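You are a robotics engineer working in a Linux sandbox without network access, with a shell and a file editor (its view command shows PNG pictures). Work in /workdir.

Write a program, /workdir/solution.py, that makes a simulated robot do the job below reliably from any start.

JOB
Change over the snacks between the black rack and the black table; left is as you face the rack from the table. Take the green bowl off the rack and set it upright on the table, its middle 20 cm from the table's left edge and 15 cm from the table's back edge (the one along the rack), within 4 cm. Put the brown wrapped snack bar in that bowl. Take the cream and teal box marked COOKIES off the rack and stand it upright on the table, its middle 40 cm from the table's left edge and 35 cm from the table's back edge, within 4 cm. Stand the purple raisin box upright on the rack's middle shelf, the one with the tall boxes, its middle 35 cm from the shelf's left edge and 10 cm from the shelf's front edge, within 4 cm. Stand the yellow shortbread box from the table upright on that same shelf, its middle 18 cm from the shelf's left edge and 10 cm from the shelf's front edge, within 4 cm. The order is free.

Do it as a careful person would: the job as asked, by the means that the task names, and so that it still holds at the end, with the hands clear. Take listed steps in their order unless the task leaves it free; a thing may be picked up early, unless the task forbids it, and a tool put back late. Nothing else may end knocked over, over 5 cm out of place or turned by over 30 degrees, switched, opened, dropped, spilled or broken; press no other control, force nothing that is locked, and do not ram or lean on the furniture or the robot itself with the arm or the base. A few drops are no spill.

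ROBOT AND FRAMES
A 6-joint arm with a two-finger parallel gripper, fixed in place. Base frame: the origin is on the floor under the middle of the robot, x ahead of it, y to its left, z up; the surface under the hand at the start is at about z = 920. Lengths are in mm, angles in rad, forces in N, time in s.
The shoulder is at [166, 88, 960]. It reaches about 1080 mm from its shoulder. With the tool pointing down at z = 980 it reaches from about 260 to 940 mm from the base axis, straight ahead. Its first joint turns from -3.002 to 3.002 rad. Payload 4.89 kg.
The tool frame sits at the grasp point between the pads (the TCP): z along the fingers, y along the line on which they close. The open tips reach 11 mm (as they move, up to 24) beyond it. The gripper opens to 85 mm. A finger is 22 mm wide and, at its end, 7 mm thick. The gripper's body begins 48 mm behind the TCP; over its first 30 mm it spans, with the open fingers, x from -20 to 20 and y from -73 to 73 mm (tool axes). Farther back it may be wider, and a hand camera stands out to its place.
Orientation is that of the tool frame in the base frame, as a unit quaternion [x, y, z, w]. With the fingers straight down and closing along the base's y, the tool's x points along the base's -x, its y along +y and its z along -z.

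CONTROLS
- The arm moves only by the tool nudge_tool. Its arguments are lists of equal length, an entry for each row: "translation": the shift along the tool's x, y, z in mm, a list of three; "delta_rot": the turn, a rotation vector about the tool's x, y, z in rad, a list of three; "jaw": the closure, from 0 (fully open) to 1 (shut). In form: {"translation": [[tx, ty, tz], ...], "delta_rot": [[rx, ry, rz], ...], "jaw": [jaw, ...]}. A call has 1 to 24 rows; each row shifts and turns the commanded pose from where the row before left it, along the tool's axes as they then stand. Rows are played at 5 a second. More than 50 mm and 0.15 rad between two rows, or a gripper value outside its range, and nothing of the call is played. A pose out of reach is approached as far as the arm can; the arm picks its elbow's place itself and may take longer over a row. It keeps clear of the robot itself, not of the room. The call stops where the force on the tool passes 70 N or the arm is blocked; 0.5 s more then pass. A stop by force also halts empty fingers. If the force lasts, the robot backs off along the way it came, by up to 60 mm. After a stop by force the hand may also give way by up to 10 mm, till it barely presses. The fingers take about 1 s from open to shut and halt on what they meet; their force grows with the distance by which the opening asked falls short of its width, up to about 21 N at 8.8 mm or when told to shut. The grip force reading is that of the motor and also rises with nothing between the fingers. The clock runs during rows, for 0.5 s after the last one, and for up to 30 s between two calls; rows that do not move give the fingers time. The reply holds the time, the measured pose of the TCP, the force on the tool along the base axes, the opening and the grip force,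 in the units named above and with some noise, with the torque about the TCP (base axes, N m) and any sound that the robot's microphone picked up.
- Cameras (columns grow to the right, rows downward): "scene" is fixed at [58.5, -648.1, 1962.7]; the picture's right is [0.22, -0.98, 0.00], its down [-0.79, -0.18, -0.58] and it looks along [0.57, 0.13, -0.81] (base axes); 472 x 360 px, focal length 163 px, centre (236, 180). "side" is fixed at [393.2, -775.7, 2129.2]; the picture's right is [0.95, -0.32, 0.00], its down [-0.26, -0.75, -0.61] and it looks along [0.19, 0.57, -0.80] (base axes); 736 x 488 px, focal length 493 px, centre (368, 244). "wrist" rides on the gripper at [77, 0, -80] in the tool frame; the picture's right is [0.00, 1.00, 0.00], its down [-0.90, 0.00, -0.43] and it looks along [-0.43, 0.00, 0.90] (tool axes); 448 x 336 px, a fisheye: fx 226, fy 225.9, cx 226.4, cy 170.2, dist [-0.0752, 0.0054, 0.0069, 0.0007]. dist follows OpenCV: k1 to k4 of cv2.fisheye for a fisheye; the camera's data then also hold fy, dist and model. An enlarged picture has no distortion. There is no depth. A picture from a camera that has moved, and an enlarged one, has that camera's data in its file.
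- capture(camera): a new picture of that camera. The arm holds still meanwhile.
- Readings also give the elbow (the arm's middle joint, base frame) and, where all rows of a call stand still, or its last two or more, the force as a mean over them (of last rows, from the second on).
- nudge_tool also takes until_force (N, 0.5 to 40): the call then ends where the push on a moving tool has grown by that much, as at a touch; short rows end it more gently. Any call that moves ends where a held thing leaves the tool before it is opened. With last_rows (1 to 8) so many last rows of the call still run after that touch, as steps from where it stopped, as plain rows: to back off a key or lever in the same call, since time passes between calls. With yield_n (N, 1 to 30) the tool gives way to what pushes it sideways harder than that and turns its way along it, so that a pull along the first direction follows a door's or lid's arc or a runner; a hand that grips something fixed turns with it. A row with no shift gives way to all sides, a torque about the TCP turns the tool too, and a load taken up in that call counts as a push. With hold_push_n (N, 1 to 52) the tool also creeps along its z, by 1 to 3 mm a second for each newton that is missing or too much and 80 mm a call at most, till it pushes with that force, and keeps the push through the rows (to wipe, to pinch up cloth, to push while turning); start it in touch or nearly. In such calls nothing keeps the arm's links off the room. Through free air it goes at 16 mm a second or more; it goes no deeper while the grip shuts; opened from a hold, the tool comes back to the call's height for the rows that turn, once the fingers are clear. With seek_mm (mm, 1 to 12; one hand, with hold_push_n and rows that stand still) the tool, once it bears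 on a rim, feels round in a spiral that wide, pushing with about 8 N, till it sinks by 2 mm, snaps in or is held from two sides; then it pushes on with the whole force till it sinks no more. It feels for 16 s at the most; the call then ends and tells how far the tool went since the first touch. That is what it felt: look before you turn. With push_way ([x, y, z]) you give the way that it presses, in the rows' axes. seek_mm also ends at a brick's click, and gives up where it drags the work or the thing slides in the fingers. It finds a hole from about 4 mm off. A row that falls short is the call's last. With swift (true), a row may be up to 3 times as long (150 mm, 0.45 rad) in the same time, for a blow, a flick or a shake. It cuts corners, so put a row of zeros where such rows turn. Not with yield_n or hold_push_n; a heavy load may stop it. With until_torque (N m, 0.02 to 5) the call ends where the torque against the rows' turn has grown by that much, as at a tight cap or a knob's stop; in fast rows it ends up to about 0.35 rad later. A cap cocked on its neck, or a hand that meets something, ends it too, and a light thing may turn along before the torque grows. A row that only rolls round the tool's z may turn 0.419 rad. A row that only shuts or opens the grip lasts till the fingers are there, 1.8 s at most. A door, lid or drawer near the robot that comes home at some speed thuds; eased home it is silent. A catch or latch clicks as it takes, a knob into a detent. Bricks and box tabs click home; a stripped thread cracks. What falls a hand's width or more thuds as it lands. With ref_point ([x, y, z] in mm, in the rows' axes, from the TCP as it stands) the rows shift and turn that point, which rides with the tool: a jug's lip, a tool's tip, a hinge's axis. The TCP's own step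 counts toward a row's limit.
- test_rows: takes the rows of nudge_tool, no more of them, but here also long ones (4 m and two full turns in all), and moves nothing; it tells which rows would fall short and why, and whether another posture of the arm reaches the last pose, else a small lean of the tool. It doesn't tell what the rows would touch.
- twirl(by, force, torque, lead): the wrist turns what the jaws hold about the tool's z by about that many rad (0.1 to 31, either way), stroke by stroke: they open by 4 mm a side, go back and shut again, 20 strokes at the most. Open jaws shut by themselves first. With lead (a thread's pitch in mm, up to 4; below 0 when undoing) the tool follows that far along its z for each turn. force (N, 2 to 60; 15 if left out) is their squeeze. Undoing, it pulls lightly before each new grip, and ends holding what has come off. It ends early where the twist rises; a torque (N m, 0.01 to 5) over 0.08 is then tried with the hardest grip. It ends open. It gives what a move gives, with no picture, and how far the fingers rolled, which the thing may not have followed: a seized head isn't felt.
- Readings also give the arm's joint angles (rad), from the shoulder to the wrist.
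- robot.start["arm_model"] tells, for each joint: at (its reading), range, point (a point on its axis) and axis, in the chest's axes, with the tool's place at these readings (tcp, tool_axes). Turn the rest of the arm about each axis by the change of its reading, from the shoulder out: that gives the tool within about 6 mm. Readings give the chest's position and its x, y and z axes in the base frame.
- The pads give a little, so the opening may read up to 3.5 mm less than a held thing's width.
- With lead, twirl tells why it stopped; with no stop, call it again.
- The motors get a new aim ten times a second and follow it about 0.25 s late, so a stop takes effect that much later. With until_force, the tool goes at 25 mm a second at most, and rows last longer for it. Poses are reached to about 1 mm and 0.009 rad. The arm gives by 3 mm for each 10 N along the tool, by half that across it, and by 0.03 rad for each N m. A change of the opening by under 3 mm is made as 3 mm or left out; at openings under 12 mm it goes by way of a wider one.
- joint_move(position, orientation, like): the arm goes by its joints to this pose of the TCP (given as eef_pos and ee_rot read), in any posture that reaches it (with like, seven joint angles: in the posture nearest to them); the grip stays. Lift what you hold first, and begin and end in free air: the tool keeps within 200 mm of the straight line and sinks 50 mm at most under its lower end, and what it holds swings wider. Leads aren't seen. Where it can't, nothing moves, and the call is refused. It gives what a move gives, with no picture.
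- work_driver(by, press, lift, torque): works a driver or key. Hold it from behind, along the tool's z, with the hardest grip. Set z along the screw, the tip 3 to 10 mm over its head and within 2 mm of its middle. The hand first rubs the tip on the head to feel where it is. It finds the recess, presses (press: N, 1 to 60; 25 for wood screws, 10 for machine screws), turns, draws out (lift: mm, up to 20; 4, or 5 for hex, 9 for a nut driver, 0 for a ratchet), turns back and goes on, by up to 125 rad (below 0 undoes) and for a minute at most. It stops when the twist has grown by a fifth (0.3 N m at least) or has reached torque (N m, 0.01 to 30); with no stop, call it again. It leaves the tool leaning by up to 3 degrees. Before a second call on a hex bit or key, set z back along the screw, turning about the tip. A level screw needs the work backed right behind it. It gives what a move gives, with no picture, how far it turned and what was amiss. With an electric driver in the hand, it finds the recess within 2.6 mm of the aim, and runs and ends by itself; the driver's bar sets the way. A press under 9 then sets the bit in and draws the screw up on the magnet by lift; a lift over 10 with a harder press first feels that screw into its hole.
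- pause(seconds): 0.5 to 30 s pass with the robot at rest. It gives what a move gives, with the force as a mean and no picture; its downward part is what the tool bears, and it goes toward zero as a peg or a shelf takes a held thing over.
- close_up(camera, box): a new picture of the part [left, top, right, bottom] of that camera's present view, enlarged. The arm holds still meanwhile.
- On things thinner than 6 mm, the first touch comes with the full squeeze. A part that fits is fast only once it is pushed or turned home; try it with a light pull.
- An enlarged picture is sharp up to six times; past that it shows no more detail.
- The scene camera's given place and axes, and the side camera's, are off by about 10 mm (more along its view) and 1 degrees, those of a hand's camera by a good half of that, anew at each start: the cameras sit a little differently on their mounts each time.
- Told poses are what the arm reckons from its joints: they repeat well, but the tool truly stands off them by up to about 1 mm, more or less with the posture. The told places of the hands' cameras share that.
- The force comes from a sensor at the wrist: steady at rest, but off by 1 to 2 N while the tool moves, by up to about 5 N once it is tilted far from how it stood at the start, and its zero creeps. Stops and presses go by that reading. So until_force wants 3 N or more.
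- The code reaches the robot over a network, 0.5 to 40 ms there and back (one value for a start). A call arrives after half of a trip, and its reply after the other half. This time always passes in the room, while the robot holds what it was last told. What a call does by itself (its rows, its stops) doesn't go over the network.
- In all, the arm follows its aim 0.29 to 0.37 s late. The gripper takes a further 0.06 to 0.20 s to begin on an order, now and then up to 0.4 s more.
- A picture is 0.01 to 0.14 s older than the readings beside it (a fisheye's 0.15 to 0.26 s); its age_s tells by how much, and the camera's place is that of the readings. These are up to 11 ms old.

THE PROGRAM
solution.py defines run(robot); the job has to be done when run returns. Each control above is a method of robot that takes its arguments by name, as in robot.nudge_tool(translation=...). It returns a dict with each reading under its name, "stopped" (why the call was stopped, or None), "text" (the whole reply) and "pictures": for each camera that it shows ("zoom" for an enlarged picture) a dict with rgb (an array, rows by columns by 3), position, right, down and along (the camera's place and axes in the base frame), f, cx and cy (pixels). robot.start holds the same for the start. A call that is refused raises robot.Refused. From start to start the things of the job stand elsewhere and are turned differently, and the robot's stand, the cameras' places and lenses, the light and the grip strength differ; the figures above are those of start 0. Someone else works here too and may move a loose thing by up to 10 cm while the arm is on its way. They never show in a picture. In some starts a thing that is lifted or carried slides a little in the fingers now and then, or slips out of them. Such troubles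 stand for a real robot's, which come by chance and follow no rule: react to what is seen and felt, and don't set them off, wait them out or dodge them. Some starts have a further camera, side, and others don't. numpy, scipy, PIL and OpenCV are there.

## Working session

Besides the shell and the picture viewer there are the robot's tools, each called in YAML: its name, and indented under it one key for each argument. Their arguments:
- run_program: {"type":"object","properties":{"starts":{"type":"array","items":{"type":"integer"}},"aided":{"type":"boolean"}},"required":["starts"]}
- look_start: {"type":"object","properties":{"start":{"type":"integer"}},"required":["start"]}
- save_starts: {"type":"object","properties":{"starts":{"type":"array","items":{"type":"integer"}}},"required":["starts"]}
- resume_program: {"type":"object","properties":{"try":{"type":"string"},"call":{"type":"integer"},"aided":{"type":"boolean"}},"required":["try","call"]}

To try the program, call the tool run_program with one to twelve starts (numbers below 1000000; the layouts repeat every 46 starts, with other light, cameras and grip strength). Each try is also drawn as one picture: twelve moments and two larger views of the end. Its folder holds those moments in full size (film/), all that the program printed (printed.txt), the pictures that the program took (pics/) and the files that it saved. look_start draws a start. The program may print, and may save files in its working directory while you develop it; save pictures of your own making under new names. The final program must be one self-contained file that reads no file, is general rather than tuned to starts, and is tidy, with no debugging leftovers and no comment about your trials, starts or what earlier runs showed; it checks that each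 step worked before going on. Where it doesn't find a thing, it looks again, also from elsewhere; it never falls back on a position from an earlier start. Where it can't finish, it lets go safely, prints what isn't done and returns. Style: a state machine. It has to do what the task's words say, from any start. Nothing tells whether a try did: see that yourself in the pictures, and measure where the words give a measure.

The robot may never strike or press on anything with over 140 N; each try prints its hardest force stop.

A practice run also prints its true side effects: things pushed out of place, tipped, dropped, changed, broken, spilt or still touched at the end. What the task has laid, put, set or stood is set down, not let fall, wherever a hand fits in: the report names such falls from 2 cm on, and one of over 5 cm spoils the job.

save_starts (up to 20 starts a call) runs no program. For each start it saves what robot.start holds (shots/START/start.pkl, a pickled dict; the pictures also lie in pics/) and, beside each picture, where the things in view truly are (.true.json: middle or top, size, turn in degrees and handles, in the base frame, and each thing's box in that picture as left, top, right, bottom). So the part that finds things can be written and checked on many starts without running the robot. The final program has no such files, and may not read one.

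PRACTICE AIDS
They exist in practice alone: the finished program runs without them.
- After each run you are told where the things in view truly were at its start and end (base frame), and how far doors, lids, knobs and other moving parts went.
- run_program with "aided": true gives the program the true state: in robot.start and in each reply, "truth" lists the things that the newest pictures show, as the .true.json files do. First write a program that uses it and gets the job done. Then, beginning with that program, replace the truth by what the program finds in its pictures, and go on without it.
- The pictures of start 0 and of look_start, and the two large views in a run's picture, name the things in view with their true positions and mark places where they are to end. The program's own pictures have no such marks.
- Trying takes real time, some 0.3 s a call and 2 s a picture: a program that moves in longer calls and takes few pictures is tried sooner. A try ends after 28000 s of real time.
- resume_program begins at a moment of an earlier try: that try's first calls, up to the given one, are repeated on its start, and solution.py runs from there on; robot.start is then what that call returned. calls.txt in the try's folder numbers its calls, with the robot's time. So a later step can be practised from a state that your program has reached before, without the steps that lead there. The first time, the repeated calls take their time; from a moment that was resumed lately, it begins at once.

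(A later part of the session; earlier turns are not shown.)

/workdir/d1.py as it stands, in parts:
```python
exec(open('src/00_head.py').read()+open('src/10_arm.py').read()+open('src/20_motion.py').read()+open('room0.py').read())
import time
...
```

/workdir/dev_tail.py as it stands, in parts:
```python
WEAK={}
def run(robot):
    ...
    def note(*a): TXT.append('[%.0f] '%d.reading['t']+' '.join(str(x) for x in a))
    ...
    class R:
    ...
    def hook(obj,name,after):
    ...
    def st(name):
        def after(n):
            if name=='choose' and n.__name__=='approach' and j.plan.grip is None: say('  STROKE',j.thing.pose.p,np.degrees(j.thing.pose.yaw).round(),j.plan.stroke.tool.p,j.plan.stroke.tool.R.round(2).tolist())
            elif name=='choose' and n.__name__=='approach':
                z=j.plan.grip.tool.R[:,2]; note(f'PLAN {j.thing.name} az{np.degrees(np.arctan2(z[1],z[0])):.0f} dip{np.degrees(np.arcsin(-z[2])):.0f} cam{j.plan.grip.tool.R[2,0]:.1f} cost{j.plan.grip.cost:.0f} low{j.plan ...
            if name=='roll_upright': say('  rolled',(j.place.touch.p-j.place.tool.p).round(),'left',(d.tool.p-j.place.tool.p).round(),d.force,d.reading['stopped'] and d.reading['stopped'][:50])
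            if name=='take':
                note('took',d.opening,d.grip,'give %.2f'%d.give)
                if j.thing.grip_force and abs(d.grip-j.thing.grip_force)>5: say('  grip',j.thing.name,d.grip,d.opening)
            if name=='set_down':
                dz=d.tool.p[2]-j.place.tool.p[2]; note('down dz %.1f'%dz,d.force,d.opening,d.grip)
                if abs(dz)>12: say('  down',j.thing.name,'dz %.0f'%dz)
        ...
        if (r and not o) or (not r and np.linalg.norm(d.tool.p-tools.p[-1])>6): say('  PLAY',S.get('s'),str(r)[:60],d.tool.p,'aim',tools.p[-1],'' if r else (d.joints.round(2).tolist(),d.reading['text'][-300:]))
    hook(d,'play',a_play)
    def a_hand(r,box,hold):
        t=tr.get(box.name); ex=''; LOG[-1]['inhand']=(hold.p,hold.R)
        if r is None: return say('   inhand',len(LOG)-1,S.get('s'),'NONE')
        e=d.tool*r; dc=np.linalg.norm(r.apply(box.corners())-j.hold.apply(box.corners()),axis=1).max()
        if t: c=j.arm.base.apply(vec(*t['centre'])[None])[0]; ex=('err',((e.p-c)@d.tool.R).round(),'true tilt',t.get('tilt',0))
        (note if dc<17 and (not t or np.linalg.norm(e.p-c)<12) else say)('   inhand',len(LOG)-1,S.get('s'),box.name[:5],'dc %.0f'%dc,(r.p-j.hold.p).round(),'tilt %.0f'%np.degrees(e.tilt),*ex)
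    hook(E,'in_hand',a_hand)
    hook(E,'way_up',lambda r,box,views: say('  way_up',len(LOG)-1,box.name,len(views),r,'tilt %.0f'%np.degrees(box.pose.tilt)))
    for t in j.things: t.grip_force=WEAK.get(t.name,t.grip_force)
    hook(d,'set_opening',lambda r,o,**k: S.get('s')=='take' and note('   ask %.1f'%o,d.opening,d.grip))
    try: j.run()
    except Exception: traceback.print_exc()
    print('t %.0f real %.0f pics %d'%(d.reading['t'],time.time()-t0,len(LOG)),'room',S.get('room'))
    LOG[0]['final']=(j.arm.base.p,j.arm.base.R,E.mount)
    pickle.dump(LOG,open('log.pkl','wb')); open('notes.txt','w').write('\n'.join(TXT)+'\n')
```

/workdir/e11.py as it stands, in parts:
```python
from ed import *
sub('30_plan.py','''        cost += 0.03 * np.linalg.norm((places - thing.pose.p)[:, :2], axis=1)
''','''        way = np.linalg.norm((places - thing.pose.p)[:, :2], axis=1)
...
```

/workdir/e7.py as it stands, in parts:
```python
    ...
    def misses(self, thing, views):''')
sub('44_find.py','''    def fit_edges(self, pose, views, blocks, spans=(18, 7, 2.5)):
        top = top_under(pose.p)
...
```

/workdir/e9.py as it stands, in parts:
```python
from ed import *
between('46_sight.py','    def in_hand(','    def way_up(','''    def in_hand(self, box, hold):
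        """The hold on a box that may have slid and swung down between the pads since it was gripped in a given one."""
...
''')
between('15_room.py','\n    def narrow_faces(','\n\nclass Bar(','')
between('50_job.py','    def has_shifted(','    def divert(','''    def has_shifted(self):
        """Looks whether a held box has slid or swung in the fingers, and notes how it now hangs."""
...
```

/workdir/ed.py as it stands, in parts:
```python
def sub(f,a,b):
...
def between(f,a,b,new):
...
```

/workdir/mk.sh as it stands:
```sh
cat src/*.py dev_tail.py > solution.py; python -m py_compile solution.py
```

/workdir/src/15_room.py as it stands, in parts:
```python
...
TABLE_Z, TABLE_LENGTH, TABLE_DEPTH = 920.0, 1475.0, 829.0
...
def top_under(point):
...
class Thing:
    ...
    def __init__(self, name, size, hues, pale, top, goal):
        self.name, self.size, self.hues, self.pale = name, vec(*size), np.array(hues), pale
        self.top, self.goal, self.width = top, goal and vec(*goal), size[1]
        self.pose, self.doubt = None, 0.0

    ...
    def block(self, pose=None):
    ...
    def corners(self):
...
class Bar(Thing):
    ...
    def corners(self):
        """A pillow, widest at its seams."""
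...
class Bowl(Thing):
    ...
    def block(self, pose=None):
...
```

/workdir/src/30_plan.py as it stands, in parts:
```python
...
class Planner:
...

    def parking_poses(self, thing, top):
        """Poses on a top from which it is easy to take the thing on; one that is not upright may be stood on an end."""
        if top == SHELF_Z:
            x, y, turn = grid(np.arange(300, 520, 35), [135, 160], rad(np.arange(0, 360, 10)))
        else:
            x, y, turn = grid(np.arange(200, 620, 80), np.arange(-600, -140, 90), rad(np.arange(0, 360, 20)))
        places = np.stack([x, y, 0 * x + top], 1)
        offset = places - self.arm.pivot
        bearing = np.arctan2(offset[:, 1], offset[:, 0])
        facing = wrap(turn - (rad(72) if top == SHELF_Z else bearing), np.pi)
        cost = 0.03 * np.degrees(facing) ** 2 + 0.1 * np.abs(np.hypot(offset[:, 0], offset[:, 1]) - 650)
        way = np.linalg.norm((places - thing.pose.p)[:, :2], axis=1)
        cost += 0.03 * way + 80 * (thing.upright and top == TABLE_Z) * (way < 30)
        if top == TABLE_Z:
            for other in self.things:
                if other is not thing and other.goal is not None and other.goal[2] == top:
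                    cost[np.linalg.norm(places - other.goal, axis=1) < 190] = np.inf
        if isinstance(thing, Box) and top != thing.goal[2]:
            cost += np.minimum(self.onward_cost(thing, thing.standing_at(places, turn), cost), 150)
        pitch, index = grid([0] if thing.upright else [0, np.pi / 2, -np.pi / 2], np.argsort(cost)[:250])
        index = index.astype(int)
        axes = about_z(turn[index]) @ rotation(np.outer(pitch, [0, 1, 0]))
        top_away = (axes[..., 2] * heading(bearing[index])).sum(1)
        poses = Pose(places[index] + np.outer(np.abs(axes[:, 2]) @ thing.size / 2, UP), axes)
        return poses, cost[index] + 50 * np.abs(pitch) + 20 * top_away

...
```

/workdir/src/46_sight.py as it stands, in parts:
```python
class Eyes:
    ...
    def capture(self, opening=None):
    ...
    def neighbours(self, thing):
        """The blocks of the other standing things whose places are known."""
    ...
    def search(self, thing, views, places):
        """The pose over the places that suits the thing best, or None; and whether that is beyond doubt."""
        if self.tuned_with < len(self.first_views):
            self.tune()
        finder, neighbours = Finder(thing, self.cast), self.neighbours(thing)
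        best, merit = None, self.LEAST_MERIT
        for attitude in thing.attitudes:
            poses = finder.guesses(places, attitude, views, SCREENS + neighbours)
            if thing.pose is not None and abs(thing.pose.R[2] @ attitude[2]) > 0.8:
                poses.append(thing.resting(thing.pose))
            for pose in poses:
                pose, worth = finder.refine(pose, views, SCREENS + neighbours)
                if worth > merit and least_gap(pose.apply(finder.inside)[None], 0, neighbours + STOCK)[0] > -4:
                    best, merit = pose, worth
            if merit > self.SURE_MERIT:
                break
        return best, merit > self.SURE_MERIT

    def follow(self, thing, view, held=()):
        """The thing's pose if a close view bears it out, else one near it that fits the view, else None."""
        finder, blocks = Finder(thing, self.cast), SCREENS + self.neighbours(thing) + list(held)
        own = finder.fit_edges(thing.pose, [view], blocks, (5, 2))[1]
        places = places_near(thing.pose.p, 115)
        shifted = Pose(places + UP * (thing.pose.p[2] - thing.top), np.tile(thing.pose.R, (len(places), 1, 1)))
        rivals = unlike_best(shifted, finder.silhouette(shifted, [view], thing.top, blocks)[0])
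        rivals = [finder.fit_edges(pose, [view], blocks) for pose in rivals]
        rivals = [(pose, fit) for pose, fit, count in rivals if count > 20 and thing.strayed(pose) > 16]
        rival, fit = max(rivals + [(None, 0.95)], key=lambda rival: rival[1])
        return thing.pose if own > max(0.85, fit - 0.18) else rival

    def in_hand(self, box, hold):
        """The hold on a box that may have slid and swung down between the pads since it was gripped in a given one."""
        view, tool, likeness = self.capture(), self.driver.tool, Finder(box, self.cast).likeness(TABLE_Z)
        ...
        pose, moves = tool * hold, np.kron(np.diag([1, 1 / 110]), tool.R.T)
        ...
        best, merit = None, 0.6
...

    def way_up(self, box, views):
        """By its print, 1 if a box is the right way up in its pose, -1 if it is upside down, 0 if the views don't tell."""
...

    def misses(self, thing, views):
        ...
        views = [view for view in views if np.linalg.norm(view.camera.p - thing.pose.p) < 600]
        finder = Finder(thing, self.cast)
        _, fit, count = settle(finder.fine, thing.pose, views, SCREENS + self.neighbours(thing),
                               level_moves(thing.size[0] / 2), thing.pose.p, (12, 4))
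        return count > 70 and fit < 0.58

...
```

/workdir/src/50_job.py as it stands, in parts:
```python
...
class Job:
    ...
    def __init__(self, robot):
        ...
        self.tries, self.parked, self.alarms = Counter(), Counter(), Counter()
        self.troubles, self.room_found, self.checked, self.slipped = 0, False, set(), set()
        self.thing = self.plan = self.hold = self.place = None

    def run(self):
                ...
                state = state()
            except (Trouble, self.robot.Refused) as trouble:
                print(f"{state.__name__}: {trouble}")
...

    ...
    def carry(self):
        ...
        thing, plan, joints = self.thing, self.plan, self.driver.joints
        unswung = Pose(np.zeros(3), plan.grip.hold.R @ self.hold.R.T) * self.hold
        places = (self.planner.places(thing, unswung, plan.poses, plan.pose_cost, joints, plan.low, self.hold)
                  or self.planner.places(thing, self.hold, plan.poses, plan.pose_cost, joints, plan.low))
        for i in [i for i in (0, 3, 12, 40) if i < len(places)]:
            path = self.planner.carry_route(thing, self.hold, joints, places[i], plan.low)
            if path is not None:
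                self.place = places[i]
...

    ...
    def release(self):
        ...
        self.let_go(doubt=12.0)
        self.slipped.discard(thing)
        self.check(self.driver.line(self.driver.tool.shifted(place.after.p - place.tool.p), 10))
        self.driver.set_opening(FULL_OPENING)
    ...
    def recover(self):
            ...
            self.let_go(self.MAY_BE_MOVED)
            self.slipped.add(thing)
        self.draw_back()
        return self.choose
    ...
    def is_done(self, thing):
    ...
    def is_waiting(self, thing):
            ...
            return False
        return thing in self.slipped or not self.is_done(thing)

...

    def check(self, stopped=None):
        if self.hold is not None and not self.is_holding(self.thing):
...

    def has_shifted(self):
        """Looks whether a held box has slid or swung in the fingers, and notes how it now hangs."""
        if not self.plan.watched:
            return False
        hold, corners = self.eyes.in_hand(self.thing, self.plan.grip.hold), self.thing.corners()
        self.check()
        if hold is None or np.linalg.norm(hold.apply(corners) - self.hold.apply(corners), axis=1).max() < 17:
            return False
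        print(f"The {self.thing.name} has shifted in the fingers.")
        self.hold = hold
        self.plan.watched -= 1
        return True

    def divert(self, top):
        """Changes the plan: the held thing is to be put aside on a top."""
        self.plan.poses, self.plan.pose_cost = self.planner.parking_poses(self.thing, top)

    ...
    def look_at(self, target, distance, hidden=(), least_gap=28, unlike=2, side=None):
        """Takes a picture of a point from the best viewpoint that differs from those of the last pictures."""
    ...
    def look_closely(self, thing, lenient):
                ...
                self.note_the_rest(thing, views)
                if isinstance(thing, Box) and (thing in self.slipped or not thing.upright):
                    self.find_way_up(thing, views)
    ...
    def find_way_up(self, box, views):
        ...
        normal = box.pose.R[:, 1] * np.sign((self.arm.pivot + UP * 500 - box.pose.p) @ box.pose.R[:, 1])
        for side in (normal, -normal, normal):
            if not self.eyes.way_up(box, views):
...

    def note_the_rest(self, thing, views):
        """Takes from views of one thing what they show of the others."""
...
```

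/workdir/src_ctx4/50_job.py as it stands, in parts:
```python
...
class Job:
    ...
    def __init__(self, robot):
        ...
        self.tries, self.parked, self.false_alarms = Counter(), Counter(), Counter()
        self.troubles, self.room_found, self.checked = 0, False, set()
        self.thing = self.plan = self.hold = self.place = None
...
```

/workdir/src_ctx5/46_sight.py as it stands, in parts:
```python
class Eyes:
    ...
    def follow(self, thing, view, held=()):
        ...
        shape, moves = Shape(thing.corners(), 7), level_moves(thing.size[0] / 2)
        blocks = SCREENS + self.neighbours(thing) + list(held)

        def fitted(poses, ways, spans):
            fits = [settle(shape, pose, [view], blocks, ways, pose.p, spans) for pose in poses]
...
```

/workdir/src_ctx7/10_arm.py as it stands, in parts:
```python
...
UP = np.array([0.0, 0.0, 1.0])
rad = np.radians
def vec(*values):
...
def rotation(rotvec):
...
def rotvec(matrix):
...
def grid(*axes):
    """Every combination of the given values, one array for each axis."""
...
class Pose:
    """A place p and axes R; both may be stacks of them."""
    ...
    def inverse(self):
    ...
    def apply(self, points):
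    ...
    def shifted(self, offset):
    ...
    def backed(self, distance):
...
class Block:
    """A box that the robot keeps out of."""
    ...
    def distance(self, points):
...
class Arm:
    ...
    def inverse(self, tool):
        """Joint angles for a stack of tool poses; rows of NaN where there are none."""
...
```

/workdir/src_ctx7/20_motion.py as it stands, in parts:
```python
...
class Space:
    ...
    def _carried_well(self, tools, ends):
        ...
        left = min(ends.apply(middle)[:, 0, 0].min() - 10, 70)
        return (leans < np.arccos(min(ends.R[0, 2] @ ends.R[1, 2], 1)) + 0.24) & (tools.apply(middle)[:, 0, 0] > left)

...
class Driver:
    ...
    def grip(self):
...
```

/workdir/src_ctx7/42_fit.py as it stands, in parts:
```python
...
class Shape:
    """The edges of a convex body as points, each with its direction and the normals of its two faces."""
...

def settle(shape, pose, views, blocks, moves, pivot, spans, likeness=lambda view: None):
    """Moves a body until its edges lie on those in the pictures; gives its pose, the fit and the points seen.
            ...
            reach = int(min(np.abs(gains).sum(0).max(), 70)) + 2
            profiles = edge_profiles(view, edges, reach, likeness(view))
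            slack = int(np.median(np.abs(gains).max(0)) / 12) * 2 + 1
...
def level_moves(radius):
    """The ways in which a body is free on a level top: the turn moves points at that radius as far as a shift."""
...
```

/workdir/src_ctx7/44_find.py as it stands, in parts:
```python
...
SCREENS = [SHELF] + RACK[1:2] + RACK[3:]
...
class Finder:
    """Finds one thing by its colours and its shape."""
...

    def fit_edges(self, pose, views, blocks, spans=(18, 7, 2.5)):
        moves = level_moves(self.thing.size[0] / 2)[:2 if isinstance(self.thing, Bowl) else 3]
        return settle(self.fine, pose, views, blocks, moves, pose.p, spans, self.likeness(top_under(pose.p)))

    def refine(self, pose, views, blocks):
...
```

```bash
cd /workdir; cat > e12.py <<'E'
from ed import *
sub('44_find.py','''    def fit_edges(self, pose, views, blocks, spans=(18, 7, 2.5)):
        moves = level_moves(self.thing.size[0] / 2)[:2 if isinstance(self.thing, Bowl) else 3]
        return settle(self.fine, pose, views, blocks, moves, pose.p, spans, self.likeness(top_under(pose.p)))
''','''    def fit_edges(self, pose, views, blocks, spans=(18, 7, 2.5), colour_blind=False):
        moves = level_moves(self.thing.size[0] / 2)[:2 if isinstance(self.thing, Bowl) else 3]
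        likeness = None if colour_blind else self.likeness(top_under(pose.p))
        return settle(self.fine, pose, views, blocks, moves, pose.p, spans, likeness)
''')
sub('42_fit.py','spans, likeness=lambda view: None):','spans, likeness=None):')
sub('42_fit.py','reach, likeness(view))','reach, likeness and likeness(view))')
sub('46_sight.py','''        own = finder.fit_edges(thing.pose, [view], blocks, (5, 2))[1]
''','''        own = max(finder.fit_edges(thing.pose, [view], blocks, (5, 2), blind)[1] + 0.22 * blind for blind in (False, True))
''')
sub('46_sight.py','''        finder = Finder(thing, self.cast)
        _, fit, count = settle(finder.fine, thing.pose, views, SCREENS + self.neighbours(thing),
                               level_moves(thing.size[0] / 2), thing.pose.p, (12, 4))
''','''        blocks = SCREENS + self.neighbours(thing)
        _, fit, count = Finder(thing, self.cast).fit_edges(thing.pose, views, blocks, (12, 4), colour_blind=True)
''')
sub('46_sight.py','''            if merit > self.SURE_MERIT:
                break
''','''            if merit > self.SURE_MERIT and best.tilt < 0.2 and not thing.fallen:
                break
''')
between('46_sight.py','    def in_hand(','    def way_up(','''    def in_hand(self, box, gripped, hold):
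        """The hold on a box that may have slid and swung down between the pads: given are the first and the last known."""
        view, tool, likeness = self.capture(), self.driver.tool, Finder(box, self.cast).likeness(TABLE_Z)
        shape, palm = Shape(box.corners() * [1, 1 - 3 / box.width, 1], 7), Block(tool * Pose([0, 0, -100]), [60, 150, 100])
        pose, moves = tool * gripped, np.kron(np.diag([1, 1 / 110]), tool.R.T)
        axis = tool.R[:, 1] * np.sign(np.cross(pose.p - tool.p, tool.R[:, 1])[2])
        guesses = [(Pose(tool.p - UP * drop, rotation(axis * swing)) * pose.shifted(-tool.p), 14, 0.0)
                   for swing, drop in zip(*grid(rad(np.arange(0, 66, 13)), [0, 18, 36, 54]))]
        best, merit = hold, 0.6
        for guess, first_span, bonus in [(tool * hold, 4, 0.05)] + guesses:
            for span in (first_span, first_span / 2, 3):
                for free, reach in (([0, 2, 4], span), ([1, 3, 5], 2)):
                    guess, fit, count = settle(shape, guess, [view], [palm], moves[free], tool.p, [reach], likeness)
            worth = fit + bonus - 0.0015 * np.linalg.norm((guess * gripped.inverse()).p - tool.p)
            if (worth > merit and count > 15 and -0.2 < rotvec(guess.R @ pose.R.T) @ axis < 1.3
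                    and box.block(guess).distance(tool.backed(-8).p) < 12):
                best, merit = tool.inverse() * guess, worth
        return best if np.linalg.norm(best.apply(box.corners()) - hold.apply(box.corners()), axis=1).max() > 17 else hold

''')
between('50_job.py','    def has_shifted(','    def divert(','''    def has_shifted(self):
        """Looks whether a held box has slid or swung in the fingers, and notes how it now hangs."""
        if not self.plan.watched:
            return False
        hold = self.eyes.in_hand(self.thing, self.plan.grip.hold, self.hold)
        self.check()
        if hold is self.hold:
            return False
        print(f"The {self.thing.name} has shifted in the fingers.")
        self.hold = hold
        self.plan.watched -= 1
        return True

''')
sub('20_motion.py','np.arccos(min(ends.R[0, 2] @ ends.R[1, 2], 1))','np.arccos(np.clip(ends.R[0, 2] @ ends.R[1, 2], -1, 1))')
sub('15_room.py','self.pose, self.doubt = None, 0.0','self.pose, self.doubt, self.fallen = None, 0.0, False')
sub('50_job.py','self.troubles, self.room_found, self.checked, self.slipped = 0, False, set(), set()','self.troubles, self.room_found, self.checked = 0, False, set()')
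sub('50_job.py','        self.slipped.discard(thing)\n','        thing.fallen = not thing.upright\n')
sub('50_job.py','            self.slipped.add(thing)\n','            thing.fallen = True\n')
sub('50_job.py','return thing in self.slipped or not self.is_done(thing)','return thing.fallen or not self.is_done(thing)')
sub('50_job.py','(thing in self.slipped or not thing.upright)','(thing.fallen or not thing.upright)')
between('50_job.py','        for side in (normal, -normal, normal):','    def note_the_rest','''        for side in (normal, -normal, normal, None):
            way_up = self.eyes.way_up(box, views)
            if way_up or side is None:
                break
            views = views + [self.look_at(box.pose.p, 280, [box], side=side)]
        if way_up < 0:
            box.pose = box.pose * Pose(np.zeros(3), rotation([0, np.pi, 0]))
        box.fallen = True

''')
E
python e12.py; grep -n "slipped" src/*.py; grep -c . p7a.txt; grep STUCK p7a.txt
```

```text
src/50_job.py:230:        """A thing that has slipped from the fingers is set down anew even if it landed on its goal."""
81
12: coo [-287. -357.] (array([574., 149.]), -74)  [gre 37 d45] <coo moved> [sho 40 d50 h52 D20] [rai 11 d24 h52 D50] [sna 15 d75] STUCK ['cookie box'] 34s
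```

```bash
cd /workdir; cat > e13.py <<'E'
from ed import *
between('50_job.py','        unswung = Pose(','        for i in [i for i in (0, 3, 12, 40)','''        unswung = Pose(np.zeros(3), plan.grip.hold.R @ self.hold.R.T) * self.hold
        for hold in [self.hold] if self.hangs_steeply() else [unswung, self.hold]:
            places = self.planner.places(thing, hold, plan.poses, plan.pose_cost, joints, plan.low, self.hold)
            if len(places):
                break
''')
sub('50_job.py','''    def check(self, stopped=None):''','''    def hangs_steeply(self):
        """Whether the held thing has swung down too far to be rolled back over its lowest edge."""
        return np.linalg.norm(rotvec(self.hold.R @ self.plan.grip.hold.R.T)) > rad(46)

    def check(self, stopped=None):''')
sub('50_job.py','self.planner.parking_poses(self.thing, top)','self.planner.parking_poses(self.thing, top, self.hangs_steeply())')
sub('30_plan.py','''    def parking_poses(self, thing, top):
        """Poses on a top from which it is easy to take the thing on; one that is not upright may be stood on an end."""''','''    def parking_poses(self, thing, top, swung=False):
        """Poses on a top from which it is easy to take the thing on; a fallen or swung one may be stood on an end."""''')
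sub('30_plan.py','grid([0] if thing.upright else [0, np.pi / 2, -np.pi / 2], np.argsort(cost)[:250])','grid([0] if thing.upright and not swung else [0, np.pi / 2, -np.pi / 2], np.argsort(cost)[:250])')
E
python e13.py; sed -n '/def carry(self)/,/def roll_upright/p' src/50_job.py; sed -n '/def parking_poses/,/def viewpoints/p' src/30_plan.py; sh mk.sh
```

```text
    def carry(self):
        """Takes the held thing to just over its place, with a look at it before the last stretch and after it."""
        thing, plan, joints = self.thing, self.plan, self.driver.joints
        unswung = Pose(np.zeros(3), plan.grip.hold.R @ self.hold.R.T) * self.hold
        for hold in [self.hold] if self.hangs_steeply() else [unswung, self.hold]:
            places = self.planner.places(thing, hold, plan.poses, plan.pose_cost, joints, plan.low, self.hold)
            if len(places):
                break
        for i in [i for i in (0, 3, 12, 40) if i < len(places)]:
            path = self.planner.carry_route(thing, self.hold, joints, places[i], plan.low)
            if path is not None:
                self.place = places[i]
                far = np.flatnonzero(np.linalg.norm(self.arm.forward(path).p - self.place.above.p, axis=1) > 200)
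                for leg in [path[:far[-1] + 1], path[far[-1]:]] if plan.watched and len(far) > 8 else [path]:
                    self.travel(leg, self.planner.carrying(thing, self.hold), 0.7)
                    if self.has_shifted():
                        return self.carry
                self.check_bowl()
                return self.roll_upright if np.linalg.norm(self.place.touch.p - self.place.tool.p) > 22 else self.set_down
        raise Trouble(f"there is no way to carry the {thing.name}")

    def roll_upright(self):
    def parking_poses(self, thing, top, swung=False):
        """Poses on a top from which it is easy to take the thing on; a fallen or swung one may be stood on an end."""
        if top == SHELF_Z:
            x, y, turn = grid(np.arange(300, 520, 35), [135, 160], rad(np.arange(0, 360, 10)))
        else:
            x, y, turn = grid(np.arange(200, 620, 80), np.arange(-600, -140, 90), rad(np.arange(0, 360, 20)))
        places = np.stack([x, y, 0 * x + top], 1)
        offset = places - self.arm.pivot
        bearing = np.arctan2(offset[:, 1], offset[:, 0])
        facing = wrap(turn - (rad(72) if top == SHELF_Z else bearing), np.pi)
        cost = 0.03 * np.degrees(facing) ** 2 + 0.1 * np.abs(np.hypot(offset[:, 0], offset[:, 1]) - 650)
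        way = np.linalg.norm((places - thing.pose.p)[:, :2], axis=1)
        cost += 0.03 * way + 80 * (thing.upright and top == TABLE_Z) * (way < 30)
        if top == TABLE_Z:
            for other in self.things:
                if other is not thing and other.goal is not None and other.goal[2] == top:
                    cost[np.linalg.norm(places - other.goal, axis=1) < 190] = np.inf
        if isinstance(thing, Box) and top != thing.goal[2]:
            cost += np.minimum(self.onward_cost(thing, thing.standing_at(places, turn), cost), 150)
        pitch, index = grid([0] if thing.upright and not swung else [0, np.pi / 2, -np.pi / 2], np.argsort(cost)[:250])
        index = index.astype(int)
        axes = about_z(turn[index]) @ rotation(np.outer(pitch, [0, 1, 0]))
        top_away = (axes[..., 2] * heading(bearing[index])).sum(1)
        poses = Pose(places[index] + np.outer(np.abs(axes[:, 2]) @ thing.size / 2, UP), axes)
        return poses, cost[index] + 50 * np.abs(pitch) + 20 * top_away

    def onward_cost(self, box, poses, cost):
        """What it would cost to take a box on to its goal from each of the upright poses whose cost is finite."""
        model, best, joints = copy(box), np.full(len(cost), np.inf), self.driver.joints
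        model.pose = box.standing_at(box.goal, 0)
        grips = box_grips(model).cheapest_first()
        for i in np.unique(np.round(grips.hold.R[:, :, 0], 2), axis=0, return_index=True)[1]:
            goals = self.places(box, grips.hold[i], *self.goal_poses(box), joints)
            if len(goals):
                here = self.places(box, grips.hold[i], poses, np.where(cost < np.inf, grips.cost[i], np.inf), joints)
                best[here.index] = np.minimum(best[here.index], here.cost + goals.cost[0])
        return best - min(best.min(), 150)

    def viewpoints(self, target, distance, space, hidden, least, taken, side=None):
```

```bash
cd /workdir; python - <<'E'
s=open('/workdir/dev_tail.py').read()
s=s.replace("WEAK={}","WEAK={'cookie box':5.,'shortbread box':4.,'raisin box':4.}")
s=s.replace("""                note('took',d.opening,d.grip,'give %.2f'%d.give)
""","""                note('took',d.opening,d.grip,'give %.2f'%d.give)
                if j.thing.name in WEAK and not j.plan.low: j.thing.grip_force=13.
""")
s=s.replace("if j.thing.grip_force and abs","if not WEAK and j.thing.grip_force and abs")
open('/workdir/dev_tail.py','w').write(s)
E
sh mk.sh; grep -c . p7a.txt; grep STUCK p7a.txt
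```

```text
81
12: coo [-287. -357.] (array([574., 149.]), -74)  [gre 37 d45] <coo moved> [sho 40 d50 h52 D20] [rai 11 d24 h52 D50] [sna 15 d75] STUCK ['cookie box'] 34s
```

run_program:
  starts: [3,5,14,23,28,41]
  aided: true

```text
start 3: the program ran to its end; ended at 209 s after 83 calls; force stops 0; side effects: cookie box is still touched; picture: runs/056_start3/film.png
truly, at the start (base frame, mm): bowl middle [769.0, -11.0, 1290.0], turned 132.0 degrees; black table top [744.0, -765.0, 920.0], turned -45.0 degrees; cookie box middle [957.0, -165.0, 1327.0], turned 12.0 degrees; raisin box middle [436.0, -331.0, 987.0], turned -122.0 degrees; rack's box shelf top [1012.0, 47.0, 1265.0], turned -45.0 degrees; shortbread box middle [721.0, -509.0, 957.0], turned 45.0 degrees; snack bar middle [731.0, -313.0, 931.0], turned 23.0 degrees
truly, at the end (base frame, mm): bowl middle [551.0, -196.0, 945.0], turned -125.0 degrees; cookie box middle [949.0, -166.0, 1346.0], turned 12.0 degrees; raisin box middle [436.0, -331.0, 987.0], turned -122.0 degrees; rack's box shelf top [1012.0, 47.0, 1265.0], turned -45.0 degrees; shortbread box middle [721.0, -509.0, 957.0], turned 45.0 degrees; snack bar middle [731.0, -313.0, 931.0], turned 23.0 degrees; mug middle [825.0, -161.0, 1614.0], turned -98.0 degrees; bowl middle [947.0, -268.0, 1602.0], turned -45.0 degrees; kettle corn box middle [1081.0, -326.0, 1345.0], turned 41.0 degrees; mug middle [1060.0, -396.0, 1613.0], turned -97.0 degrees; tomato cracker box middle [1171.0, 89.0, 1361.0], turned 45.0 degrees; pastry box middle [1245.0, 20.0, 1360.0], turned 44.0 degrees; pastry box flap middle [1247.0, 17.0, 1455.0], turned to -0.0 degrees (shut 0.0, open 170.0); ginger biscuit box middle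 [1129.0, 197.0, 1325.0], turned 50.0 degrees
truly, parts that move: pastry box flap turns from 0 (shut) to 170 (open) degrees: -0 at the start, -0 to -0 on the way, -0 at the end
Traceback (most recent call last):
  File "solution.py", line 2031, in run
    try: j.run()
         ~~~~~^^
  File "solution.py", line 1573, in run
    state = state()
  File "solution.py", line 1982, in g
    r=f(*a,**k); after(r,*a,**k); return r
  File "solution.py", line 1669, in lift
    self.has_shifted()
    ~~~~~~~~~~~~~~~~^^
  File "solution.py", line 1809, in has_shifted
    hold = self.eyes.in_hand(self.thing, self.plan.grip.hold, self.hold)
  File "solution.py", line 1982, in g
    r=f(*a,**k); after(r,*a,**k); return r
                 ~~~~~^^^^^^^^^^
TypeError: run.<locals>.a_hand() takes 3 positional arguments but 4 were given
t 209 real 188 pics 20 room [-0.2 -0.   0.1]

start 5: the program ran to its end; ended at 186 s after 81 calls; force stops 0; side effects: cookie box is still touched; picture: runs/056_start5/film.png
truly, at the start (base frame, mm): bowl middle [940.0, 11.0, 1290.0], turned 103.0 degrees; black table top [815.0, -764.0, 920.0], turned -45.0 degrees; cookie box middle [964.0, -234.0, 1327.0], turned -46.0 degrees; raisin box middle [504.0, -322.0, 987.0], turned -54.0 degrees; rack's box shelf top [1083.0, 47.0, 1265.0], turned -45.0 degrees; shortbread box middle [792.0, -509.0, 957.0], turned 45.0 degrees; snack bar middle [752.0, -341.0, 931.0], turned -81.0 degrees
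truly, at the end (base frame, mm): bowl middle [621.0, -195.0, 945.0], turned -157.0 degrees; black table top [815.0, -764.0, 920.0], turned -45.0 degrees; cookie box middle [963.0, -234.0, 1336.0], turned -47.0 degrees; raisin box middle [504.0, -322.0, 987.0], turned -54.0 degrees; rack's box shelf top [1083.0, 47.0, 1265.0], turned -45.0 degrees; shortbread box middle [792.0, -509.0, 957.0], turned 45.0 degrees; snack bar middle [752.0, -341.0, 931.0], turned -81.0 degrees; mug middle [896.0, -161.0, 1614.0], turned -98.0 degrees; kettle corn box middle [1152.0, -326.0, 1345.0], turned 41.0 degrees; bowl middle [1018.0, -268.0, 1602.0], turned -45.0 degrees; mug middle [1131.0, -396.0, 1613.0], turned -97.0 degrees; tomato cracker box middle [1242.0, 90.0, 1361.0], turned 45.0 degrees; pastry box middle [1315.0, 20.0, 1360.0], turned 45.0 degrees
Traceback (most recent call last):
  File "solution.py", line 2031, in run
    try: j.run()
         ~~~~~^^
  File "solution.py", line 1573, in run
    state = state()
  File "solution.py", line 1982, in g
    r=f(*a,**k); after(r,*a,**k); return r
  File "solution.py", line 1669, in lift
    self.has_shifted()
    ~~~~~~~~~~~~~~~~^^
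  File "solution.py", line 1809, in has_shifted
    hold = self.eyes.in_hand(self.thing, self.plan.grip.hold, self.hold)
  File "solution.py", line 1982, in g
    r=f(*a,**k); after(r,*a,**k); return r
                 ~~~~~^^^^^^^^^^
TypeError: run.<locals>.a_hand() takes 3 positional arguments but 4 were given
t 186 real 171 pics 20 room [-0.5  2.4 -0.1]

start 14: the program ran to its end; ended at 185 s after 81 calls; force stops 0; side effects: cookie box is still touched; picture: runs/056_start14/film.png
truly, at the start (base frame, mm): bowl middle [749.0, 103.0, 1290.0], turned 91.0 degrees; black table top [674.0, -694.0, 920.0], turned -45.0 degrees; cookie box middle [902.0, -93.0, 1327.0], turned 136.0 degrees; raisin box middle [330.0, -278.0, 987.0], turned 44.0 degrees; rack's box shelf top [942.0, 118.0, 1265.0], turned -45.0 degrees; shortbread box middle [651.0, -438.0, 957.0], turned 45.0 degrees; snack bar middle [745.0, -251.0, 931.0], turned -24.0 degrees
truly, at the end (base frame, mm): bowl middle [479.0, -126.0, 945.0], turned -154.0 degrees; black table top [674.0, -694.0, 920.0], turned -45.0 degrees; cookie box middle [903.0, -92.0, 1336.0], turned 135.0 degrees; raisin box middle [330.0, -278.0, 987.0], turned 44.0 degrees; rack's box shelf top [942.0, 118.0, 1265.0], turned -45.0 degrees; shortbread box middle [651.0, -438.0, 957.0], turned 45.0 degrees; snack bar middle [745.0, -251.0, 931.0], turned -24.0 degrees; kettle corn box middle [1010.0, -255.0, 1345.0], turned 41.0 degrees; mug middle [754.0, -91.0, 1614.0], turned -98.0 degrees; bowl middle [876.0, -197.0, 1602.0], turned -45.0 degrees; tomato cracker box middle [1100.0, 160.0, 1361.0], turned 45.0 degrees; pastry box middle [1174.0, 91.0, 1360.0], turned 44.0 degrees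; ginger biscuit box middle [1058.0, 267.0, 1325.0], turned 50.0 degrees; mug middle [989.0, -326.0, 1613.0], turned -97.0 degrees; oat cereal box middle [1283.0, 75.0, 1364.0], turned 45.0 degrees
Traceback (most recent call last):
  File "solution.py", line 2031, in run
    try: j.run()
         ~~~~~^^
  File "solution.py", line 1573, in run
    state = state()
  File "solution.py", line 1982, in g
    r=f(*a,**k); after(r,*a,**k); return r
  File "solution.py", line 1669, in lift
    self.has_shifted()
    ~~~~~~~~~~~~~~~~^^
  File "solution.py", line 1809, in has_shifted
    hold = self.eyes.in_hand(self.thing, self.plan.grip.hold, self.hold)
  File "solution.py", line 1982, in g
    r=f(*a,**k); after(r,*a,**k); return r
                 ~~~~~^^^^^^^^^^
TypeError: run.<locals>.a_hand() takes 3 positional arguments but 4 were given
t 185 real 164 pics 20 room [ 1.7 -0.9  0.1]

start 23: the program ran to its end; ended at 194 s after 82 calls; force stops 0; side effects: cookie box is still touched; picture: runs/056_start23/film.png
truly, at the start (base frame, mm): bowl middle [797.0, -26.0, 1290.0], turned 0.0 degrees; black table top [745.0, -764.0, 920.0], turned -45.0 degrees; cookie box middle [953.0, -191.0, 1327.0], turned 154.0 degrees; raisin box middle [425.0, -339.0, 987.0], turned -76.0 degrees; rack's box shelf top [1012.0, 47.0, 1265.0], turned -45.0 degrees; shortbread box middle [723.0, -517.0, 957.0], turned 37.0 degrees; snack bar middle [769.0, -345.0, 931.0], turned 98.0 degrees
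truly, at the end (base frame, mm): bowl middle [548.0, -196.0, 945.0], turned 105.0 degrees; black table top [745.0, -764.0, 920.0], turned -45.0 degrees; cookie box middle [952.0, -191.0, 1336.0], turned 154.0 degrees; raisin box middle [425.0, -339.0, 987.0], turned -76.0 degrees; rack's box shelf top [1012.0, 47.0, 1265.0], turned -45.0 degrees; shortbread box middle [723.0, -517.0, 957.0], turned 37.0 degrees; snack bar middle [769.0, -345.0, 931.0], turned 98.0 degrees; kettle corn box middle [1081.0, -326.0, 1345.0], turned 41.0 degrees; mug middle [825.0, -161.0, 1614.0], turned -98.0 degrees; bowl middle [947.0, -268.0, 1602.0], turned -45.0 degrees; tomato cracker box middle [1171.0, 90.0, 1361.0], turned 45.0 degrees; mug middle [1060.0, -396.0, 1613.0], turned -97.0 degrees; pastry box middle [1245.0, 20.0, 1360.0], turned 45.0 degrees; pastry box flap middle [1247.0, 17.0, 1455.0], turned to -0.0 degrees (shut 0.0, open 170.0); ginger biscuit box middle [1128.0, 197.0, 1325.0], turned 50.0 degrees
truly, parts that move: pastry box flap turns from 0 (shut) to 170 (open) degrees: -0 at the start, -0 to -0 on the way, -0 at the end
Traceback (most recent call last):
  File "solution.py", line 2031, in run
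    try: j.run()
         ~~~~~^^
  File "solution.py", line 1573, in run
    state = state()
  File "solution.py", line 1982, in g
    r=f(*a,**k); after(r,*a,**k); return r
  File "solution.py", line 1669, in lift
    self.has_shifted()
    ~~~~~~~~~~~~~~~~^^
  File "solution.py", line 1809, in has_shifted
    hold = self.eyes.in_hand(self.thing, self.plan.grip.hold, self.hold)
  File "solution.py", line 1982, in g
    r=f(*a,**k); after(r,*a,**k); return r
                 ~~~~~^^^^^^^^^^
TypeError: run.<locals>.a_hand() takes 3 positional arguments but 4 were given
t 194 real 177 pics 20 room [ 2.5  1.3 -0.1]

start 28: the program ran to its end; ended at 189 s after 80 calls; force stops 0; side effects: cookie box is still touched; picture: runs/056_start28/film.png
truly, at the start (base frame, mm): bowl middle [536.0, 670.0, 1290.0], turned -71.0 degrees; black table top [1067.0, 85.0, 920.0], turned 0.0 degrees; cookie box middle [805.0, 597.0, 1327.0], turned 74.0 degrees; raisin box middle [534.0, 191.0, 987.0], turned -163.0 degrees; rack's box shelf top [683.0, 849.0, 1265.0], turned 0.0 degrees; shortbread box middle [870.0, 250.0, 957.0], turned 90.0 degrees; snack bar middle [732.0, 356.0, 931.0], turned -57.0 degrees; camera low-voltage lead middle [358.0, 87.0, 913.0]; camera power brick middle [415.0, -5.0, 935.0], turned 0.0 degrees
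truly, at the end (base frame, mm): bowl middle [525.0, 350.0, 945.0], turned 39.0 degrees; black table top [1067.0, 85.0, 920.0], turned 0.0 degrees; cookie box middle [804.0, 598.0, 1379.0], turned 74.0 degrees; raisin box middle [534.0, 191.0, 987.0], turned -163.0 degrees; rack's box shelf top [683.0, 849.0, 1265.0], turned 0.0 degrees; shortbread box middle [870.0, 250.0, 957.0], turned 90.0 degrees; snack bar middle [732.0, 356.0, 931.0], turned -57.0 degrees; bowl middle [859.0, 580.0, 1602.0], turned 0.0 degrees; kettle corn box middle [995.0, 634.0, 1345.0], turned 86.0 degrees; mug middle [698.0, 569.0, 1614.0], turned -53.0 degrees; mug middle [1030.0, 569.0, 1613.0], turned -52.0 degrees
Traceback (most recent call last):
  File "solution.py", line 2031, in run
    try: j.run()
         ~~~~~^^
  File "solution.py", line 1573, in run
    state = state()
  File "solution.py", line 1982, in g
    r=f(*a,**k); after(r,*a,**k); return r
  File "solution.py", line 1669, in lift
    self.has_shifted()
    ~~~~~~~~~~~~~~~~^^
  File "solution.py", line 1809, in has_shifted
    hold = self.eyes.in_hand(self.thing, self.plan.grip.hold, self.hold)
  File "solution.py", line 1982, in g
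    r=f(*a,**k); after(r,*a,**k); return r
                 ~~~~~^^^^^^^^^^
TypeError: run.<locals>.a_hand() takes 3 positional arguments but 4 were given
t 189 real 160 pics 20 room [ 3.1 -0.8  0. ]

start 41: the program ran to its end; ended at 196 s after 85 calls; force stops 0; side effects: cookie box is still touched; picture: runs/056_start41/film.png
truly, at the start (base frame, mm): bowl middle [572.0, 699.0, 1290.0], turned -173.0 degrees; black table top [1017.0, 35.0, 920.0], turned 0.0 degrees; cookie box middle [767.0, 618.0, 1327.0], turned -125.0 degrees; raisin box middle [542.0, 101.0, 987.0], turned -93.0 degrees; rack's box shelf top [633.0, 799.0, 1265.0], turned 0.0 degrees; shortbread box middle [832.0, 183.0, 957.0], turned 96.0 degrees; snack bar middle [770.0, 365.0, 931.0], turned -159.0 degrees; camera low-voltage lead middle [308.0, 37.0, 913.0]; camera power brick middle [365.0, -55.0, 935.0], turned 0.0 degrees
truly, at the end (base frame, mm): bowl middle [477.0, 300.0, 945.0], turned -64.0 degrees; black table top [1017.0, 35.0, 920.0], turned 0.0 degrees; cookie box middle [762.0, 610.0, 1355.0], turned -126.0 degrees; raisin box middle [542.0, 101.0, 987.0], turned -93.0 degrees; rack's box shelf top [633.0, 799.0, 1265.0], turned 0.0 degrees; shortbread box middle [832.0, 183.0, 957.0], turned 96.0 degrees; snack bar middle [770.0, 365.0, 931.0], turned -159.0 degrees; bowl middle [809.0, 530.0, 1602.0], turned 0.0 degrees; kettle corn box middle [945.0, 584.0, 1345.0], turned 86.0 degrees; mug middle [648.0, 519.0, 1614.0], turned -53.0 degrees; mug middle [980.0, 519.0, 1613.0], turned -52.0 degrees; tomato cracker box middle [715.0, 941.0, 1361.0], turned 90.0 degrees; pastry box middle [816.0, 944.0, 1360.0], turned 89.0 degrees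; ginger biscuit box middle [609.0, 987.0, 1325.0], turned 95.0 degrees
  PLAY take stopped in row 3: the held thing left the tool; the commande [ 451.4  116.7 1349.8] aim [ 451.5  116.7 1349.9] 
  PLAY lift stopped in row 4: the held thing left the tool; the commande [ 451.4  117.1 1369.4] aim [ 451.5  116.6 1402. ] 
lift: stopped in row 4: the held thing left the tool; the commanded pose is now the measured one
Traceback (most recent call last):
  File "solution.py", line 2031, in run
    try: j.run()
         ~~~~~^^
  File "solution.py", line 1573, in run
    state = state()
  File "solution.py", line 1982, in g
    r=f(*a,**k); after(r,*a,**k); return r
  File "solution.py", line 1669, in lift
    self.has_shifted()
    ~~~~~~~~~~~~~~~~^^
  File "solution.py", line 1809, in has_shifted
    hold = self.eyes.in_hand(self.thing, self.plan.grip.hold, self.hold)
  File "solution.py", line 1982, in g
    r=f(*a,**k); after(r,*a,**k); return r
                 ~~~~~^^^^^^^^^^
TypeError: run.<locals>.a_hand() takes 3 positional arguments but 4 were given
t 196 real 179 pics 20 room [0.1 0.2 0. ]
```

```bash
cd /workdir; python - <<'E'
from ed import *
sub('50_job.py','except (Trouble, self.robot.Refused) as trouble:','except Exception as trouble:')
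s=open('/workdir/dev_tail.py').read()
i=s.index("    def a_hand("); j=s.index("    hook(E,'in_hand'")
s=s[:i]+'''    def a_hand(r,box,gripped,hold):
        t=tr.get(box.name); ex=''; LOG[-1]['inhand']=(gripped.p,gripped.R)
        e=d.tool*r; dc=np.linalg.norm(r.apply(box.corners())-hold.apply(box.corners()),axis=1).max()
        if t: c=j.arm.base.apply(vec(*t['centre'])[None])[0]; ex=('err',((e.p-c)@d.tool.R).round(),'true tilt',t.get('tilt',0))
        (note if dc<17 and (not t or np.linalg.norm(e.p-c)<14) else say)('   inhand',len(LOG)-1,S.get('s'),box.name[:5],'dc %.0f'%dc,(r.p-hold.p).round(),'tilt %.0f'%np.degrees(e.tilt),*ex)
'''+s[j:]
s=s.replace("""            r=f(*a,**k); after(r,*a,**k); return r
""","""            try: r=f(*a,**k)
            except Trouble: raise
            except Exception:
                if name in STATES: traceback.print_exc()
                raise
            after(r,*a,**k); return r
""")
open('/workdir/dev_tail.py','w').write(s)
E
sh mk.sh; grep -c . p7a.txt; tail -12 p7a.txt | cut -c1-200; pgrep -af p7.py
```

```text
89
15: coo [-187. -458.] (array([544., 165.]), -70)  [gre 33 d48] <coo moved> [cooPINCH 74 sk-42 d20 h10 D79] [coo 31 d15 D50] [sho 31 d30 h52 D40] [rai 39 sk24 d27 h52 D40] [sna 8 d90] 12s
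15: gre [-187. -458.] (array([231., 151.]), -56)  <gre moved> [gre 19 d62] [coo 37 sk-8 d15 D50] [sho 33 sk8 d30 h52 D40] [rai 13 sk-8 d15 h52 D50] [sna 8 d90] 5s
15: sna [-187. -458.] (array([492., -85.]), 31)  [gre 33 d48] [coo 37 sk-8 d15 D50] [sho 33 sk8 d30 h52 D40] [rai 13 sk-8 d15 h52 D50] <sna moved> [sna 8 d90] 4s
16: sho [-288. -458.] (array([ 550., -188.]), -60)  [gre 16 d62] [cooPINCH 62 sk-22 d15 h10 D79] [coo 30 d15 D50] [rai 17 sk8 d27 h52 D40] [sna 6 d90] <sho moved> [sho 57 sk8 d30 h52 D20] 57s
16: rai [-288. -458.] (array([ 305., -285.]), -28)  [gre 16 d62] [cooPINCH 62 sk-22 d15 h10 D79] [coo 30 d15 D50] <rai moved> [rai 24 sk16 d27 h52 D40] [sna 6 d90] [shoPARK 49 d65 D20] [sho 42 d50 h52
16: coo [-288. -458.] (array([454., 220.]), -75)  [gre 16 d62] <coo moved> [cooPINCH 79 sk-40 d20 h10 D79] [coo 30 d15 D50] [rai 17 sk8 d27 h52 D40] [sna 6 d90] [shoPARK 49 d65 D20] [sho 42 d50 h52 D2
16: gre [-288. -458.] (array([241., 159.]), 81)  <gre moved> [gre 21 d59] [cooPINCH 62 sk-22 d15 h10 D79] [coo 30 d15 D50] [rai 17 sk8 d27 h52 D40] [sna 6 d90] [shoPARK 49 d65 D20] [sho 42 d50 h52 D20
16: sna [-288. -458.] (array([ 368., -165.]), 43)  [gre 16 d62] [cooPINCH 62 sk-22 d15 h10 D79] [coo 30 d15 D50] [rai 17 sk8 d27 h52 D40] <sna moved> [sna 6 d90] [shoPARK 49 d65 D20] [sho 42 d50 h52 D
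17: sho [-287. -458.] (array([ 552., -328.]), -85)  [gre 23 d59] [cooPINCH 77 sk-37 d18 h10 D79] [coo 30 d15 D50] <sho moved> [sho 33 sk-8 d30 h52 D40] [rai 12 d24 h52 D50] [sna 6 d90] 8s
17: rai [-287. -458.] (array([ 177., -338.]), -35)  [gre 23 d59] [cooPINCH 77 sk-37 d18 h10 D79] [coo 30 d15 D50] [sho 30 d30 h52 D40] <rai moved> [rai 13 d30 h52 D50] [sna 6 d90] 9s
17: coo [-287. -458.] (array([400., 133.]), -59)  [gre 23 d59] <coo moved> [cooPINCH 61 sk-28 d20 h10 D79] [coo 30 d15 D50] [sho 30 d30 h52 D40] [rai 12 d24 h52 D50] [sna 6 d90] 13s
17: gre [-287. -458.] (array([345., 148.]), -45)  <gre moved> [gre 22 d59] [cooPINCH 77 sk-37 d18 h10 D79] [coo 30 d15 D50] [sho 30 d30 h52 D40] [rai 12 d24 h52 D50] [sna 6 d90] 10s
```

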